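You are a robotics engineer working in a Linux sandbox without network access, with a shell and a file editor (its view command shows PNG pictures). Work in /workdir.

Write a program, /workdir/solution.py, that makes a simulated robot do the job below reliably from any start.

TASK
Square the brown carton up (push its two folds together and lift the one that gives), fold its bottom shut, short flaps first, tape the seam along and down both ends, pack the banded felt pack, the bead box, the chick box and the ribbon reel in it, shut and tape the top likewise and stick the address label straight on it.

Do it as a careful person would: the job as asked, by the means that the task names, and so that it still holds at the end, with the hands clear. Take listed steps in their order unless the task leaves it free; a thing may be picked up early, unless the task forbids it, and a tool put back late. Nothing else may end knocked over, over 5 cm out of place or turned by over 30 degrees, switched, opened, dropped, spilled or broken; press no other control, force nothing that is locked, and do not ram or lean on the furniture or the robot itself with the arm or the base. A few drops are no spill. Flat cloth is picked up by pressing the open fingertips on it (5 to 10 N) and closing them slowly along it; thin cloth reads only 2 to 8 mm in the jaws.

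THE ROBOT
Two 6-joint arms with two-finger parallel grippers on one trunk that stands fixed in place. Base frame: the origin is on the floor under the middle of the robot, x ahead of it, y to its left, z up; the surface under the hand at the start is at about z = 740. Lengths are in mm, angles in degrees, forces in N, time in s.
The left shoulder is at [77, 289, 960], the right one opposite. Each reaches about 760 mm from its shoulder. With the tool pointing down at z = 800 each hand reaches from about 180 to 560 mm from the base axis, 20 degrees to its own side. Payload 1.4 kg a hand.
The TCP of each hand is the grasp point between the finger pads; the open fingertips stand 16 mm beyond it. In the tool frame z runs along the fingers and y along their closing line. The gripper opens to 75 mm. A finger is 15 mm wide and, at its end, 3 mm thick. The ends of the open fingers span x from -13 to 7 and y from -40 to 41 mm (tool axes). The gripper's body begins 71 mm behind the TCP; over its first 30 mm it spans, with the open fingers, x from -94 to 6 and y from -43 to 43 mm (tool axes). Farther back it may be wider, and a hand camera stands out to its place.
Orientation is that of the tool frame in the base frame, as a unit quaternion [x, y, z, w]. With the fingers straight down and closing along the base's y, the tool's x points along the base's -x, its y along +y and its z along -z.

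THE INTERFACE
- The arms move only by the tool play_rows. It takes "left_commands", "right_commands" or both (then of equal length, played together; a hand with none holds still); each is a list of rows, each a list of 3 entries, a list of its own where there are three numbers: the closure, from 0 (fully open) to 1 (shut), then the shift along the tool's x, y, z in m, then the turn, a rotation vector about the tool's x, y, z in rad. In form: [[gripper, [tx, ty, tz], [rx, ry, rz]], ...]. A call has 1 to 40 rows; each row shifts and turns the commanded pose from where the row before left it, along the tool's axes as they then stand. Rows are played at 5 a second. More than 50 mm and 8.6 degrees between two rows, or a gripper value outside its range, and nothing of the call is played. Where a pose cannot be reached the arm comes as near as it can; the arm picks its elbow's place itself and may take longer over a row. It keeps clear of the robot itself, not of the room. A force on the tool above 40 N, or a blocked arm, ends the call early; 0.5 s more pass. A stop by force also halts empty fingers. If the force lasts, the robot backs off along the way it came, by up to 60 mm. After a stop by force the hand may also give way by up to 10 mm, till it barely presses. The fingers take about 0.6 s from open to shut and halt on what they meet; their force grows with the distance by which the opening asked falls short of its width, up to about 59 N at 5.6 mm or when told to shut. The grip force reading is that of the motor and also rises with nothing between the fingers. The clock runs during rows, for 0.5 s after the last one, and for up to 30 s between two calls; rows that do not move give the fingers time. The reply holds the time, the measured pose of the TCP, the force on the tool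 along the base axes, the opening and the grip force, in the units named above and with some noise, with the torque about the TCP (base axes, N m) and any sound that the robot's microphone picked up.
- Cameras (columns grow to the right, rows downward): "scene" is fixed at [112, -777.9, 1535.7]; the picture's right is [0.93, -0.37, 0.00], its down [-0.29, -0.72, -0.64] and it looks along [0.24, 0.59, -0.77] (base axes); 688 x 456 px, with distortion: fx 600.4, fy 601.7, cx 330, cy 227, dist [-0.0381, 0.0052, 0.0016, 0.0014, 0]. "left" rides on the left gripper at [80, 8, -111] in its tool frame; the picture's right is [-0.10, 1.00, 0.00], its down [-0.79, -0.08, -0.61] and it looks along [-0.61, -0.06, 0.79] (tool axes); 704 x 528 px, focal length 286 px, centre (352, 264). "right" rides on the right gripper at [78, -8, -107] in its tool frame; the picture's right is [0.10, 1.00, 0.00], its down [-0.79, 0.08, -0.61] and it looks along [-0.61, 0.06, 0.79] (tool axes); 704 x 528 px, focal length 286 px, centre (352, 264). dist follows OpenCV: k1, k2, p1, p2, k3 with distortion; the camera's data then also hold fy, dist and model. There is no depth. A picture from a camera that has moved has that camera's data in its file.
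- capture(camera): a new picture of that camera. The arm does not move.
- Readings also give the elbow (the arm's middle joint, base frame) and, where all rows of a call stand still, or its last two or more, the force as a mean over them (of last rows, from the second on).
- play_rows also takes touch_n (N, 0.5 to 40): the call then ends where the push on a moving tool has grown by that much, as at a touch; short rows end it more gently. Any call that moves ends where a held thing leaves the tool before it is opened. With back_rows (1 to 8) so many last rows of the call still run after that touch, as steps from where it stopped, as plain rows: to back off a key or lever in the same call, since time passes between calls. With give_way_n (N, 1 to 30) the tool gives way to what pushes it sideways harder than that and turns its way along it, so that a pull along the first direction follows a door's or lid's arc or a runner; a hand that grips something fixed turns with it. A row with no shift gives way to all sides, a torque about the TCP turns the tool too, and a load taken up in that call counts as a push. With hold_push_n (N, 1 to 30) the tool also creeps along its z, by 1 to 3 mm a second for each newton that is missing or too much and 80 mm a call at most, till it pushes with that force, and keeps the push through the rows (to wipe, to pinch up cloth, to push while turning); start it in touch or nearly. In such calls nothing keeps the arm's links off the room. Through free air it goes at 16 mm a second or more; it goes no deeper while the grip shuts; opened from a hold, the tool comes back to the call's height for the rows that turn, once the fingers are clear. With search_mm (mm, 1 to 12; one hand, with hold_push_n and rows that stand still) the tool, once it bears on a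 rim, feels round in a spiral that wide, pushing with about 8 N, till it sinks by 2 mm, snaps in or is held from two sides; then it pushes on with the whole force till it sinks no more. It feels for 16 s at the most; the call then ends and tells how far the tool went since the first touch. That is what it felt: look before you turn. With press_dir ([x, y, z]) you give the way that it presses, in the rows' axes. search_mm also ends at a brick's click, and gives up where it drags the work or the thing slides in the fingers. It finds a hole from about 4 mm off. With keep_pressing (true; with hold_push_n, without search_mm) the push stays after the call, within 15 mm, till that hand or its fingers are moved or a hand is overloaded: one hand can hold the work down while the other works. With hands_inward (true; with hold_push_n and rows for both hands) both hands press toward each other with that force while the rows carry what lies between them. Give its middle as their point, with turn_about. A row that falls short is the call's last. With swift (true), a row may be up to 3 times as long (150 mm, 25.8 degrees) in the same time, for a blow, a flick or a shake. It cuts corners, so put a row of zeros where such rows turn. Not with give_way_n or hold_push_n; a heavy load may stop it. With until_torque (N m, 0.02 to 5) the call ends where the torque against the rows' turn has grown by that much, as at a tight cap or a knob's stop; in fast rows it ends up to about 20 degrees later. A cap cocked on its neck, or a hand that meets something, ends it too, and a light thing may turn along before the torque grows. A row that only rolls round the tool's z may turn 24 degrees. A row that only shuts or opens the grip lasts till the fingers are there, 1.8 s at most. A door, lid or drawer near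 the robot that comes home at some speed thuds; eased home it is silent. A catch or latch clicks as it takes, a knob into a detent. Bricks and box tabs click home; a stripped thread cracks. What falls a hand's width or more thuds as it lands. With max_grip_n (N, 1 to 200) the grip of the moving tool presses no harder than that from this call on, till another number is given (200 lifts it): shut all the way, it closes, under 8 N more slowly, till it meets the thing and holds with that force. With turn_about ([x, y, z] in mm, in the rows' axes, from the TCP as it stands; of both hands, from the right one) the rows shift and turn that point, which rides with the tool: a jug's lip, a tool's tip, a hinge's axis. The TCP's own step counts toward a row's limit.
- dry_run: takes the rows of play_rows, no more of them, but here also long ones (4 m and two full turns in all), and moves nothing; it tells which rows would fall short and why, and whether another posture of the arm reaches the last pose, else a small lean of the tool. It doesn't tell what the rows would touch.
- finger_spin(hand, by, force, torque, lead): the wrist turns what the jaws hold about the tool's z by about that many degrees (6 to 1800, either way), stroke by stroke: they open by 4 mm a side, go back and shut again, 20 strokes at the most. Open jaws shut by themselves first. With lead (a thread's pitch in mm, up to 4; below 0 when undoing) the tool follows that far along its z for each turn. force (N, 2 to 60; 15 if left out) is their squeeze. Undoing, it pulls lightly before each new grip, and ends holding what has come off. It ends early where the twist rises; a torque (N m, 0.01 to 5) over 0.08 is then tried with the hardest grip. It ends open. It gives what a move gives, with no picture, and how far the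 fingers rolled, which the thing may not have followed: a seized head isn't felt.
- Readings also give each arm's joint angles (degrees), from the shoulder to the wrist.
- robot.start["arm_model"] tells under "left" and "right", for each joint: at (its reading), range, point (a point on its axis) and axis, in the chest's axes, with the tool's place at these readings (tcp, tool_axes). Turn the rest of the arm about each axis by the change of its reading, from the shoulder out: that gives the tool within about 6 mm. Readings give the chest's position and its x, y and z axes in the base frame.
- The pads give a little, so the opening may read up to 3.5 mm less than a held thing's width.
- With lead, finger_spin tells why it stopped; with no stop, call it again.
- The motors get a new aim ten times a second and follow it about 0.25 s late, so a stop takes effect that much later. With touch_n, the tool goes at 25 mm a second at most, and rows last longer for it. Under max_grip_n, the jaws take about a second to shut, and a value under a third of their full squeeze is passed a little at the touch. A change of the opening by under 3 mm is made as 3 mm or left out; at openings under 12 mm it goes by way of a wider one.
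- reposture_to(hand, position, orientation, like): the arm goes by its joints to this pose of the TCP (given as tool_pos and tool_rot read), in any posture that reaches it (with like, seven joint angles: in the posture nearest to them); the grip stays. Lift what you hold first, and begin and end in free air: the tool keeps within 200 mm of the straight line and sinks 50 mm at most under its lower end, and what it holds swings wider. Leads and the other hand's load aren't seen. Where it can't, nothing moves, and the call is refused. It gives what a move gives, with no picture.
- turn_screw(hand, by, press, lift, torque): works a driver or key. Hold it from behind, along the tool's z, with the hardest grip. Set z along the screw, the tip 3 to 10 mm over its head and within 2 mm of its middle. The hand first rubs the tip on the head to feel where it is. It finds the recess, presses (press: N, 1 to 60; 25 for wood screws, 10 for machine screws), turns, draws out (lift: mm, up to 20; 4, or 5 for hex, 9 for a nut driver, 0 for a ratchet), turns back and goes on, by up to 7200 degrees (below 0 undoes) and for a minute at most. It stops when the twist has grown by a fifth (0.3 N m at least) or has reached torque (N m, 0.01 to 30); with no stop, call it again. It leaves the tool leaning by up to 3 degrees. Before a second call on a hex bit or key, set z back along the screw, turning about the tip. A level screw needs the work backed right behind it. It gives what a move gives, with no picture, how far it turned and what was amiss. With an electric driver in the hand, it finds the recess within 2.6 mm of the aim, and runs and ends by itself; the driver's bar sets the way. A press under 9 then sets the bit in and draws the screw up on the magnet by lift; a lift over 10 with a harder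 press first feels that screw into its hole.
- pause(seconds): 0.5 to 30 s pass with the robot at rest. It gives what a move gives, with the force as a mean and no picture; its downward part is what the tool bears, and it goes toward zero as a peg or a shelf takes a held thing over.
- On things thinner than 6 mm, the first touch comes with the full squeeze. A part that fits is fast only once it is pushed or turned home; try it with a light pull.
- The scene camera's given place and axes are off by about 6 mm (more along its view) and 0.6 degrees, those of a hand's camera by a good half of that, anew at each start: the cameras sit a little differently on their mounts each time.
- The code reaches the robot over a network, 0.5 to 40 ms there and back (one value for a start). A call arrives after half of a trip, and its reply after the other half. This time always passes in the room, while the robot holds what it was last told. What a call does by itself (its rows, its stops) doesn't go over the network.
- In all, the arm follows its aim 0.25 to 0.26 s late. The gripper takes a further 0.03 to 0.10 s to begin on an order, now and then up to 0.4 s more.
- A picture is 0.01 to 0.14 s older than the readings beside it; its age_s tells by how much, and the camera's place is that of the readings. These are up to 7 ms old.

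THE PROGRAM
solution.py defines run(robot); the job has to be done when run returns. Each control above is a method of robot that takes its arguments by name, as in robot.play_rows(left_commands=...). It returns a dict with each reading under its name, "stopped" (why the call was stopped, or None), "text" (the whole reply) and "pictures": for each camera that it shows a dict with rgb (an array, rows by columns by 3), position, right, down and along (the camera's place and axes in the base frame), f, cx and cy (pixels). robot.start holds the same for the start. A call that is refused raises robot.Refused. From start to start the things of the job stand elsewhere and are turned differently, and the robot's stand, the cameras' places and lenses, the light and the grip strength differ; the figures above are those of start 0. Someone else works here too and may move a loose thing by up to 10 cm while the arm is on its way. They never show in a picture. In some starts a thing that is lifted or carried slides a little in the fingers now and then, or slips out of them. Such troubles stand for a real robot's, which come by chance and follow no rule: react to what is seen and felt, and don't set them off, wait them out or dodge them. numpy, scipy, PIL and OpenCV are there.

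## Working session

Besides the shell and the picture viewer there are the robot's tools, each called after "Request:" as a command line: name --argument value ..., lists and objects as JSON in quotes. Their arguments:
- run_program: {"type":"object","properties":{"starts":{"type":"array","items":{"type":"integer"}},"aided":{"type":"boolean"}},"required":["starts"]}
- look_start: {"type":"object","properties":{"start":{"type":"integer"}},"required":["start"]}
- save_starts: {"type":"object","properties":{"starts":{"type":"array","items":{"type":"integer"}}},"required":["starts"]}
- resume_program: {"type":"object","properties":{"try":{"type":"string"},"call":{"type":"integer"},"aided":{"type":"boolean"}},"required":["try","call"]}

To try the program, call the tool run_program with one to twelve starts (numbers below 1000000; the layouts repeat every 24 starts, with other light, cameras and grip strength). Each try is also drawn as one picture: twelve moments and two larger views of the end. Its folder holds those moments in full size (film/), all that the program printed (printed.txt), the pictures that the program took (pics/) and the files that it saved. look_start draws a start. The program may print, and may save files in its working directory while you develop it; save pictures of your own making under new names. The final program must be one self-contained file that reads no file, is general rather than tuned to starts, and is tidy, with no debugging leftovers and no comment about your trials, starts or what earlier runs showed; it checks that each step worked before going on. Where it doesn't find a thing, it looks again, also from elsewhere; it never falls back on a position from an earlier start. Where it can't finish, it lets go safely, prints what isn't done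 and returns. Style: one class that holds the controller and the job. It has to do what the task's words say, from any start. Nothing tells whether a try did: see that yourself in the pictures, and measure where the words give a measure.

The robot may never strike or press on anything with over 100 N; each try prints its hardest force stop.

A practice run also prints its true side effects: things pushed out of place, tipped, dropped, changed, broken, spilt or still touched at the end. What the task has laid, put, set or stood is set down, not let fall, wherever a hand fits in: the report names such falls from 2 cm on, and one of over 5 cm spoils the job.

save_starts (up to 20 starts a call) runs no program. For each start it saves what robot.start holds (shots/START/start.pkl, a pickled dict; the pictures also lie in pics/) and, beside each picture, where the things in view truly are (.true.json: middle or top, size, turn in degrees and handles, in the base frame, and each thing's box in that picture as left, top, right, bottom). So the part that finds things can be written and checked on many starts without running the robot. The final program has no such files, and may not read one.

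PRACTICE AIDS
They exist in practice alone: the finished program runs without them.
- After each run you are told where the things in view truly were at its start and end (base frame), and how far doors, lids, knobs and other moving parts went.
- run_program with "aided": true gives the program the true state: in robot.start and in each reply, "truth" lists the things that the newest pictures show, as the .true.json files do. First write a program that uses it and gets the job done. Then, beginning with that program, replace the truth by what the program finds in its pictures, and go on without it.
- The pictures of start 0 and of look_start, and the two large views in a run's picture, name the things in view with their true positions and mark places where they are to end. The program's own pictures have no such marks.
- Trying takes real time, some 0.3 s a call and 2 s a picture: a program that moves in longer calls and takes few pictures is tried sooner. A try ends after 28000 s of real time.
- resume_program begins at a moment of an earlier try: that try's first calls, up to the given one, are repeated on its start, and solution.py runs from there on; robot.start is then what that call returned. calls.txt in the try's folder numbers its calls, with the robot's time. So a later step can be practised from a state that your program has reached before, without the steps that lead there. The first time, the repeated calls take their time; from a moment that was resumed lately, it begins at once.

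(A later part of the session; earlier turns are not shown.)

View /workdir/v/o.png

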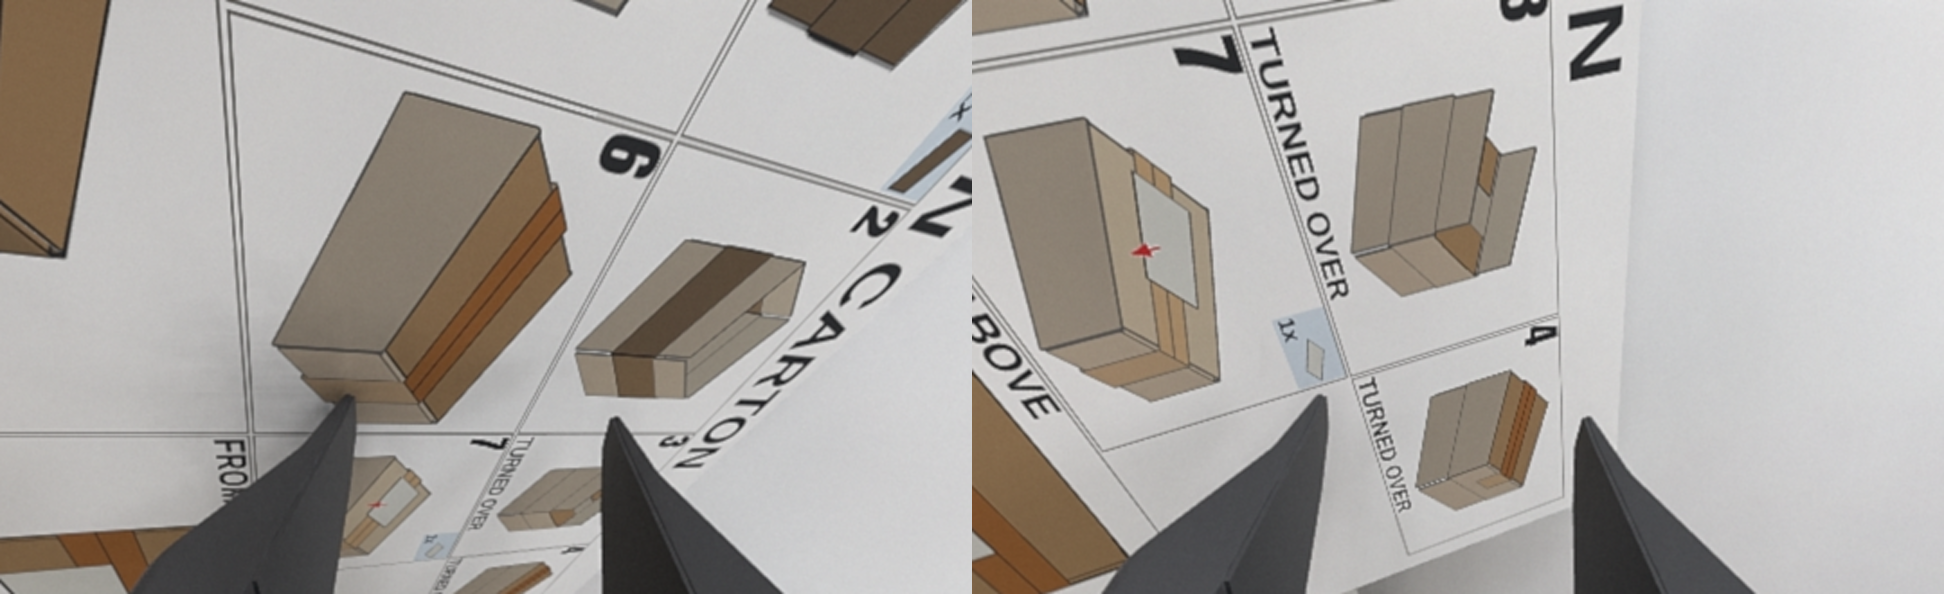

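```bash
cd /workdir; cat > solution.py <<'E'
import sys; sys.path.insert(0,'/workdir')
from x3 import *
@guarded
def run(robot):
    g=Dev(robot,None,at=(93,455,5)); g.take_gun()
    old=g.roll; g.n=0
    def roll(lane,along,height,tilt,*a,**k):
        old(lane,along,height,tilt,*a,**k); c,B=lane['box']; p=g.pose('right',None,g.gun_in_hand[0])[0]
        g.say('%4d %3d %3d'%(along,height,tilt),'at',f1(B.T@(p-c)),'F',f1(lane['force']),g.reading['heard'])
        if robot and (g.reading['heard'] and 'snap' in g.reading['heard'] or along>150): g.snap('right','r%d'%g.calls); g.snap('scene','s%d'%g.calls)
    g.roll=roll; g.tape(); g.snap('scene','s%d'%g.calls)
E
./fk.sh 3
```

```text
501 924.7  125  -1 -52 at [75.4 27.4 24.6] F [1.6 2.6 -1.1] rip snap
502 926.8  130   0 -40 at [132.0 -13.9 18.5] F [0.1 0.4 -2.3] rip snap
503 928.3  165  40 -40 at [167.0 -11.3 57.7] F [-0.0 0.3 -2.4] rip snap
```

Request:
resume_program --try "093_start5" --call 455 --aided true

```text
start 5: the program ran to its end; ended at 933 s after 38 calls; force stops 0; side effects: post gun is still touched; picture: runs/096_start5/film.png
truly, at the start (base frame, mm): brown carton middle [468.0, -168.0, 742.0], turned -33.0 degrees; banded felt pack middle [499.0, 71.0, 753.0], turned 109.0 degrees; brown carton inside top [445.0, -203.0, 818.0], turned -33.0 degrees; bead box middle [498.0, 181.0, 754.0], turned -4.0 degrees; chick box middle [647.0, -27.0, 757.0], turned 117.0 degrees; ribbon reel middle [402.0, 99.0, 752.0], turned 102.0 degrees; address label middle [651.0, 220.0, 815.0], turned -90.0 degrees; brown carton left bottom flap middle [394.0, -218.0, 748.0], turned to 0.0 degrees (shut 90.0, open 0.0); brown carton left wall middle [438.0, -149.0, 748.0], turned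 to 2.0 degrees (shut 90.0, open 0.0); brown carton front bottom flap middle [421.0, -241.0, 742.0], turned to 0.0 degrees (shut 90.0, open 0.0); brown carton left top flap middle [483.0, -79.0, 748.0], turned to 0.0 degrees (shut 90.0, open 0.0); brown carton front top flap middle [514.0, -95.0, 742.0], turned to 0.0 degrees (shut 90.0, open 0.0); brown carton back bottom flap middle [548.0, -321.0, 751.0], turned to 0.0 degrees (shut 90.0, open 0.0); brown carton back wall middle [594.0, -249.0, 751.0], turned to 178.0 degrees (shut 90.0, open 0.0); brown carton right bottom flap middle [579.0, -337.0, 744.0], turned to -0.0 degrees (shut 90.0, open 0.0); brown carton back top flap middle [641.0, -176.0, 751.0], turned to 0.0 degrees (shut 90.0, open 0.0)
truly, at the end (base frame, mm): brown carton middle [254.0, 182.0, 790.0], turned 74.0 degrees; banded felt pack middle [362.0, 143.0, 760.0], turned 73.0 degrees; bead box middle [368.0, 145.0, 787.0], turned -106.0 degrees; ribbon reel middle [295.0, 160.0, 793.0], turned -161.0 degrees; address label middle [651.0, 220.0, 815.0], turned -90.0 degrees; red tape gun middle [73.0, 38.0, 1076.0], turned -159.0 degrees; brown carton right top flap middle [347.0, 232.0, 834.0], turned to 89.9 degrees (shut 90.0, open 0.0); brown carton front top flap middle [291.0, 172.0, 838.0], turned to 90.2 degrees (shut 90.0, open 0.0); brown carton back top flap middle [365.0, 150.0, 838.0], turned to 90.2 degrees (shut 90.0, open 0.0); brown carton back wall middle [401.0, 139.0, 790.0], turned to 89.6 degrees (shut 90.0, open 0.0); brown carton left top flap middle [308.0, 90.0, 834.0], turned to 89.9 degrees (shut 90.0, open 0.0); brown carton front bottom flap middle [291.0, 172.0, 742.0], turned to 90.0 degrees (shut 90.0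, open 0.0); brown carton left wall middle [297.0, 53.0, 790.0], turned to 90.4 degrees (shut 90.0, open 0.0); brown carton left bottom flap middle [308.0, 90.0, 745.0], turned to 89.7 degrees (shut 90.0, open 0.0)
truly, parts that move: brown carton left bottom flap turns from 90 (shut) to 0 (open) degrees: 0 at the start, 0 to 90 on the way, 89.7 at the end; brown carton left wall turns from 90 (shut) to 0 (open) degrees: 2 at the start, 2 to 90.4 on the way, 90.4 at the end; brown carton front bottom flap turns from 90 (shut) to 0 (open) degrees: 0 at the start, 0 to 90.3 on the way, 90 at the end; brown carton left top flap turns from 90 (shut) to 0 (open) degrees: 0 at the start, 0 to 147.7 on the way, 89.9 at the end; brown carton front top flap turns from 90 (shut) to 0 (open) degrees: 0 at the start, 0 to 90.3 on the way, 90.2 at the end; brown carton back bottom flap turns from 90 (shut) to 0 (open) degrees: 0 at the start, 0 to 90.2 on the way, 90 at the end; brown carton back wall turns from 90 (shut) to 0 (open) degrees: 178 at the start, 89.6 to 178 on the way, 89.6 at the end; brown carton right bottom flap turns from 90 (shut) to 0 (open) degrees: -0 at the start, -0 to 90 on the way, 89.7 at the end
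```

```bash
cd /workdir; grep -v '!!' runs/096_start5/log.txt; ls runs/096_start5/*.png
```

```text
458 851.8    fit gun 1 x1 0.98 [649 -487 36] d [0 -1 -0]
465 861.8    fit carton 1 x1 0.97 [436 -86 -0 -1 90 90 45 46 90 90 90 90] d [-1 0 -0]
471 878.3 -145  -5  -3 at [-144.8 6.1 -13.4] F [0.3 0.3 1.4] None
472 879.4 -134  -5  -3 at [-133.7 1.4 -7.2] F [0.3 0.4 1.9] None
473 881.2 -125  -5  -3 at [-120.7 1.6 -5.9] F [2.8 0.1 1.6] None
474 882.5 -125  -5  -3 at [-119.4 0.8 -7.0] F [4.5 0.5 2.1] rip
475 883.6 -125  -5  -3 at [-117.9 1.2 -6.5] F [6.0 0.5 2.3] None
476 885.1 -125  12  -3 at [-118.3 0.5 9.3] F [5.6 1.2 3.2] snap, rip
479 886.8 -125  30  -3 at [-119.3 1.6 30.0] F [5.1 0.6 2.8] rip
480 887.9 -125  43  -3 at [-119.8 1.5 40.5] F [4.6 0.7 3.2] rip
481 889.4 -125  48  -3 at [-120.0 -3.0 51.5] F [1.9 0.9 2.9] None
482 890.5 -127  58  -3 at [-115.3 -1.4 58.7] F [0.6 1.2 2.9] None
483 891.5 -122  62  -3 at [-109.7 -0.7 65.8] F [0.5 0.8 2.0] None
484 893.8 -106  61  -3 at [-117.4 5.6 52.0] F [1.9 1.9 -1.3] rip
485 896.5  -95  61  -3 at [-118.0 42.4 6.9] F [6.0 4.0 2.6] rip
486 899.2  -80  61  -3 at [-94.8 60.6 -9.2] F [10.0 6.1 5.4] None
489 908.2  -55  61 -12 at [110.1 153.7 -32.8] F [-24.4 22.4 63.9] None
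490 914.1  -25  61 -22 at [-165.3 341.0 41.8] F [188.1 -82.1 146.2] None
FAIL Trouble('the tape gun was stopped') [('roll', 8), ('roll', 109), ('roll', 1524)]
runs/096_start5/film.png
runs/096_start5/r476.png
runs/096_start5/s477.png
```

```bash
cd /workdir; python3 - <<'E'
import cv2,numpy as np
a=cv2.imread('runs/096_start5/r476.png'); b=cv2.imread('runs/096_start5/s477.png')
cv2.imwrite('v/o.png',np.hstack([a,cv2.resize(b[130:394,150:500],None,fx=2,fy=2,interpolation=cv2.INTER_CUBIC)]))
E
```

```text
(no output)
```

View /workdir/v/o.png

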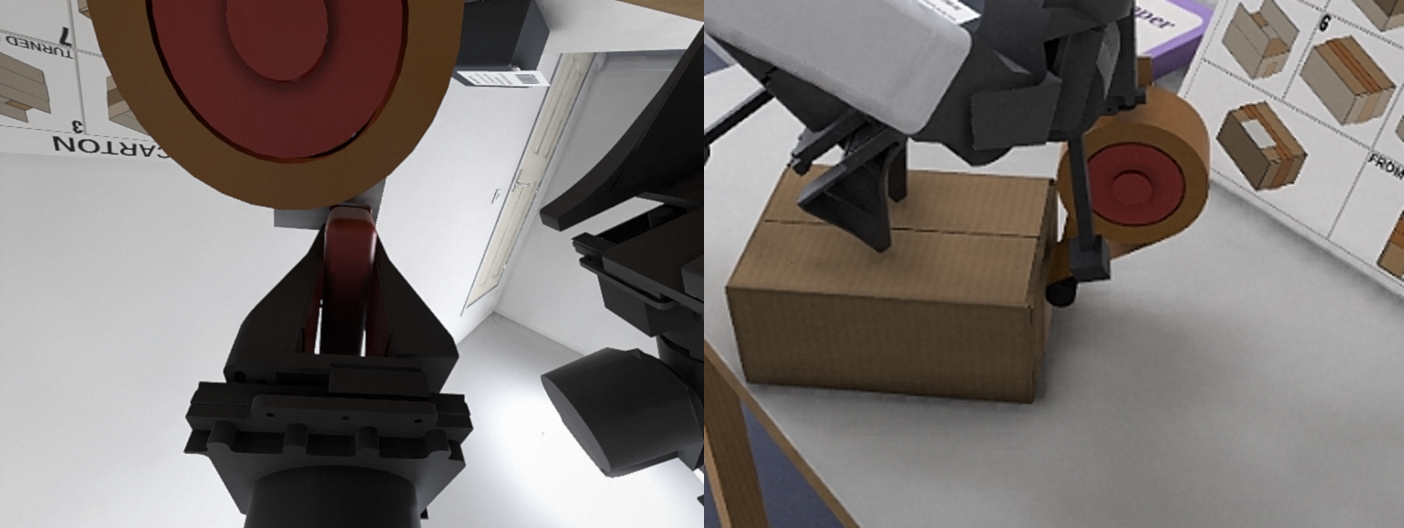

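```bash
cd /workdir; python3 - <<'E'
from ed import *
sub(70,'''        motion = self.jacobian("right", self.angles("right"), point) @ axes
        lane["force"] = force + 0.8 * np.linalg.solve(1000 * motion.T @ (motion / STIFFNESS[:, None]), miss)
''','''        if np.linalg.norm(miss) > 28:
            raise Trouble("the tape gun ran off the seam")
        motion = self.jacobian("right", self.angles("right"), point) @ axes
        lane["force"] = force + np.clip(0.8 * np.linalg.solve(1000 * motion.T @ (motion / STIFFNESS[:, None]), miss), -2, 2)
''','''        for along, height in ((-wall - 2, 58), (-122, top + 1)):
            self.roll(lane, along, height, -3, X, 1, feel=False)
        for along, push in ((-106, 4), (-95, 8), (-80, 9)):
''','''        self.roll(lane, -wall - 2, 58, -3, X, 1, feel=False)
        for along, height in ((-118, top + 1), (-107, top + 1), (-104, top)):
            self.roll(lane, along, height, -3)
        for along, push in ((-102, 1), (-98, 4), (-90, 7), (-80, 9)):
''')
E
cat >> x3.py <<'E'
def log_roll(g,hook=None):
    old=g.roll
    def roll(lane,along,height,tilt,*a,**k):
        if hook: hook(old,lane,along,height,tilt,a,k)
        old(lane,along,height,tilt,*a,**k); c,B=lane['box']; p=g.pose('right',None,g.gun_in_hand[0])[0]
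        g.say('%4d %3d %3d'%(along,height,tilt),'at',f1(B.T@(p-c)),'F',f1(lane['force']),'sh',f0(lane['shift']),g.reading['heard'])
    g.roll=roll
E
python3 - <<'E'
s=open('/workdir/dev.py').read()
s=s.replace("""        super().roll(lane,along,height,tilt,*a,**k)
""","""        try: super().roll(lane,along,height,tilt,*a,**k)
        except Trouble as e:
            if not(isinstance(s.robot,Mock) and 'ran off' in str(e)): raise
""")
open('/workdir/dev.py','w').write(s)
E
cat > solution.py <<'E'
import sys; sys.path.insert(0,'/workdir')
from x3 import *
@guarded
def run(robot):
    g=Dev(robot,None,at=(93,455,5)); g.take_gun(); log_roll(g); old=g.roll
    def roll(lane,along,height,tilt,*a,**k):
        if height==12 and along<0:
            for h in(-2,1,4,7,10): old(lane,along,h,tilt,*a,**k)
        if height==-1 and along>0 and tilt==-52:
            for h in(9,6,3,1): old(lane,along,h,tilt,*a,**k)
        old(lane,along,height,tilt,*a,**k)
    g.roll=roll; g.tape(); g.snap('scene','s%d'%g.calls); g.snap('right','r%d'%g.calls);  g.lay_gun()
E
./fk.sh 3
```

```text
513 932.5  125  -1 -52 at [75.4 27.4 24.6] F [0.0 0.0 0.0] sh [0 0 0] rip snap
514 934.6  130   0 -40 at [132.0 -13.9 18.5] F [0.1 0.4 -2.0] sh [0 0 0] rip snap
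515 936.1  165  40 -40 at [167.0 -11.3 57.7] F [-0.0 0.3 -2.0] sh [0 0 0] rip snap
```

Request:
resume_program --try "093_start5" --call 455 --aided true

```text
start 5: the program ran to its end; ended at 929 s after 49 calls; force stops 0; side effects: post carton back top is still touched; post gun is still touched; picture: runs/097_start5/film.png
truly, at the start (base frame, mm): brown carton middle [468.0, -168.0, 742.0], turned -33.0 degrees; banded felt pack middle [499.0, 71.0, 753.0], turned 109.0 degrees; brown carton inside top [445.0, -203.0, 818.0], turned -33.0 degrees; bead box middle [498.0, 181.0, 754.0], turned -4.0 degrees; chick box middle [647.0, -27.0, 757.0], turned 117.0 degrees; ribbon reel middle [402.0, 99.0, 752.0], turned 102.0 degrees; address label middle [651.0, 220.0, 815.0], turned -90.0 degrees; brown carton left bottom flap middle [394.0, -218.0, 748.0], turned to 0.0 degrees (shut 90.0, open 0.0); brown carton left wall middle [438.0, -149.0, 748.0], turned to 2.0 degrees (shut 90.0, open 0.0); brown carton front bottom flap middle [421.0, -241.0, 742.0], turned to 0.0 degrees (shut 90.0, open 0.0); brown carton left top flap middle [483.0, -79.0, 748.0], turned to 0.0 degrees (shut 90.0, open 0.0); brown carton front top flap middle [514.0, -95.0, 742.0], turned to 0.0 degrees (shut 90.0, open 0.0); brown carton back bottom flap middle [548.0, -321.0, 751.0], turned to 0.0 degrees (shut 90.0, open 0.0); brown carton back wall middle [594.0, -249.0, 751.0], turned to 178.0 degrees (shut 90.0, open 0.0); brown carton right bottom flap middle [579.0, -337.0, 744.0], turned to -0.0 degrees (shut 90.0, open 0.0); brown carton back top flap middle [641.0, -176.0, 751.0], turned to 0.0 degrees (shut 90.0, open 0.0)
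truly, at the end (base frame, mm): brown carton middle [380.0, -143.0, 790.0], turned 135.0 degrees; banded felt pack middle [468.0, -68.0, 760.0], turned 134.0 degrees; bead box middle [469.0, -62.0, 787.0], turned -45.0 degrees; ribbon reel middle [416.0, -114.0, 792.0], turned -103.0 degrees; address label middle [651.0, 220.0, 815.0], turned -90.0 degrees; brown carton back top flap middle [463.0, -62.0, 838.0], turned to 90.3 degrees (shut 90.0, open 0.0); red tape gun middle [288.0, 63.0, 955.0], turned -41.0 degrees; brown carton left top flap middle [488.0, -141.0, 834.0], turned to 90.3 degrees (shut 90.0, open 0.0); brown carton back wall middle [490.0, -35.0, 790.0], turned to 89.6 degrees (shut 90.0, open 0.0); brown carton front top flap middle [407.0, -116.0, 838.0], turned to 90.3 degrees (shut 90.0, open 0.0); brown carton right top flap middle [383.0, -38.0, 834.0], turned to 90.2 degrees (shut 90.0, open 0.0); brown carton left wall middle [514.0, -168.0, 790.0], turned to 90.4 degrees (shut 90.0, open 0.0); brown carton left bottom flap middle [488.0, -141.0, 745.0], turned to 89.7 degrees (shut 90.0, open 0.0); brown carton front bottom flap middle [407.0, -116.0, 742.0], turned to 90.0 degrees (shut 90.0, open 0.0); brown carton right wall middle [356.0, -10.0, 790.0], turned to 90.4 degrees (shut 90.0, open 0.0); label feeder middle [677.0, 220.0, 777.0], turned -90.0 degrees
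truly, parts that move: brown carton left bottom flap turns from 90 (shut) to 0 (open) degrees: 0 at the start, 0 to 89.7 on the way, 89.7 at the end; brown carton left wall turns from 90 (shut) to 0 (open) degrees: 2 at the start, 2 to 90.4 on the way, 90.4 at the end; brown carton front bottom flap turns from 90 (shut) to 0 (open) degrees: 0 at the start, 0 to 90 on the way, 90 at the end; brown carton left top flap turns from 90 (shut) to 0 (open) degrees: 0 at the start, 0 to 90.3 on the way, 90.3 at the end; brown carton front top flap turns from 90 (shut) to 0 (open) degrees: 0 at the start, 0 to 90.4 on the way, 90.3 at the end; brown carton back bottom flap turns from 90 (shut) to 0 (open) degrees: 0 at the start, 0 to 0 on the way, 0 at the end; brown carton back wall turns from 90 (shut) to 0 (open) degrees: 178 at the start, 89.6 to 178 on the way, 89.6 at the end; brown carton right bottom flap turns from 90 (shut) to 0 (open) degrees: -0 at the start, -0 to -0 on the way, -0 at the end
```

```bash
cd /workdir; cat runs/097_start5/log.txt | uniq -w3 ; ls runs/097_start5/*.png
```

```text
458 851.8    fit gun 1 x1 0.98 [649 -487 36] d [0 -1 -0]
465 861.6    fit carton 1 x1 0.97 [436 -86 -0 -1 90 90 45 46 90 90 90 90] d [-1 0 -0]
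471 877.7 -145  -5  -3 at [-145.0 6.6 -14.3] F [0.3 0.4 1.7] sh [0 0 0] None
472 878.8 -134  -5  -3 at [-133.7 2.7 -6.4] F [0.4 -0.2 1.4] sh [0 0 0] None
473 880.5 -125  -5  -3 at [-121.3 0.1 -6.2] F [2.8 0.2 1.7] sh [4 0 0] None
474 881.7 -125  -5  -3 at [-119.4 0.4 -6.6] F [4.4 0.5 2.2] sh [6 0 0] rip
475 882.8 -125  -5  -3 at [-117.7 0.5 -5.8] F [5.9 0.6 2.3] sh [8 0 0] None
476 883.7 -125  -2  -3 at [-118.7 1.1 -3.5] F [5.6 0.7 2.6] sh [7 0 0] None
477 884.4 -125   1  -3 at [-119.0 2.1 -1.2] F [5.6 0.6 2.8] sh [7 0 0] None
  !! 478  {'heard': 'snap, rip'}
478 885.1 -125   4  -3 at [-118.8 1.2 3.2] F [5.5 0.4 2.8] sh [7 0 0] snap, rip
479 886.1 -125   7  -3 at [-118.9 1.3 5.8] F [5.5 0.3 2.9] sh [7 0 0] None
480 886.8 -125  10  -3 at [-118.7 0.9 7.1] F [5.6 0.9 3.7] sh [7 0 0] None
481 887.5 -125  12  -3 at [-118.9 0.2 14.0] F [5.4 0.2 2.9] sh [7 0 0] rip
482 888.8 -125  30  -3 at [-118.8 -1.7 30.7] F [5.0 0.6 3.1] sh [7 0 0] rip
483 890.0 -125  43  -3 at [-119.6 -1.6 42.9] F [4.6 1.2 3.6] sh [6 0 0] None
484 891.6 -125  48  -3 at [-114.7 -5.4 56.7] F [1.5 0.9 2.1] sh [11 0 0] None
485 892.5 -127  58  -3 at [-113.2 -0.8 58.3] F [0.8 1.1 2.2] sh [11 0 0] None
486 893.4 -118  62  -3 at [-103.1 -1.3 62.2] F [0.5 1.8 2.6] sh [11 0 0] None
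487 894.3 -107  62  -3 at [-94.0 1.2 62.3] F [0.4 1.5 2.4] sh [11 0 0] None
488 895.1 -104  61  -3 at [-92.3 0.6 62.1] F [0.4 1.1 2.1] sh [11 0 0] None
489 896.6 -102  61  -3 at [-91.7 0.8 61.1] F [0.4 1.0 -1.0] sh [11 0 -1] rip
490 898.1  -98  61  -3 at [-90.3 1.1 60.0] F [0.6 0.9 -3.9] sh [11 0 -2] None
491 899.6  -90  61  -3 at [-87.9 0.8 59.1] F [1.2 0.9 -6.7] sh [11 0 -3] None
492 901.1  -80  61  -3 at [-79.5 0.6 58.6] F [1.9 0.9 -8.6] sh [11 0 -3] rip
  !! 495  {'heard': 'rip, rip'}
495 909.5  -55  61 -12 at [-44.5 -2.3 59.0] F [2.0 1.8 -7.2] sh [11 0 -3] rip, rip
496 911.6  -25  61 -22 at [-15.1 -2.3 58.9] F [2.6 3.3 -6.5] sh [11 0 -3] rip
  !! 497  {'heard': 'rip, rip'}
497 913.8    5  61 -32 at [10.2 1.0 58.1] F [3.9 4.9 -6.4] sh [11 0 -4] rip, rip
498 915.9   35  61 -42 at [39.3 6.8 57.9] F [3.6 3.7 -8.8] sh [11 0 -4] rip
499 918.0   65  61 -50 at [65.8 7.7 58.3] F [4.4 3.5 -7.9] sh [11 0 -3] rip
500 919.5   90  61 -52 at [97.9 4.0 58.7] F [4.0 2.5 -8.5] sh [11 0 -3] rip
503 928.2   99  61 -52 at [107.6 2.1 58.7] F [4.0 2.3 -7.1] sh [11 0 -3] rip
FAIL Trouble('the tape gun ran off the seam') [('roll', 11), ('roll', 78), ('roll', 109), ('roll', 1528)]
runs/097_start5/film.png
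```

```bash
cd /workdir && ls && wc -l src/*.py
```

```text
__pycache__
c0.txt
c1.txt
cal1.py
cal2.py
cal3.py
cal4.py
core.py
dev.py
drv_all.py
ed.py
exp.py
fake.py
fk.sh
fr.py
geo.py
kin.py
last.sh
lay.py
lg.sh
lib.py
maps.py
ortho.py
per.py
pics
runs
s_tape.py
shots
solution.py
src
st
start0
sv.py
tile.py
v
vw.py
x.py
x2.py
x3.py
x4.py
  185 src/10_geometry.py
  118 src/20_carton.py
   37 src/25_gun.py
   21 src/27_goods.py
  222 src/28_sight.py
  335 src/30_control.py
  221 src/35_look.py
   99 src/38_room.py
   62 src/40_square.py
   78 src/50_turn.py
   61 src/60_fold.py
  171 src/70_tape.py
  130 src/80_pack.py
   42 src/90_job.py
 1782 total
```

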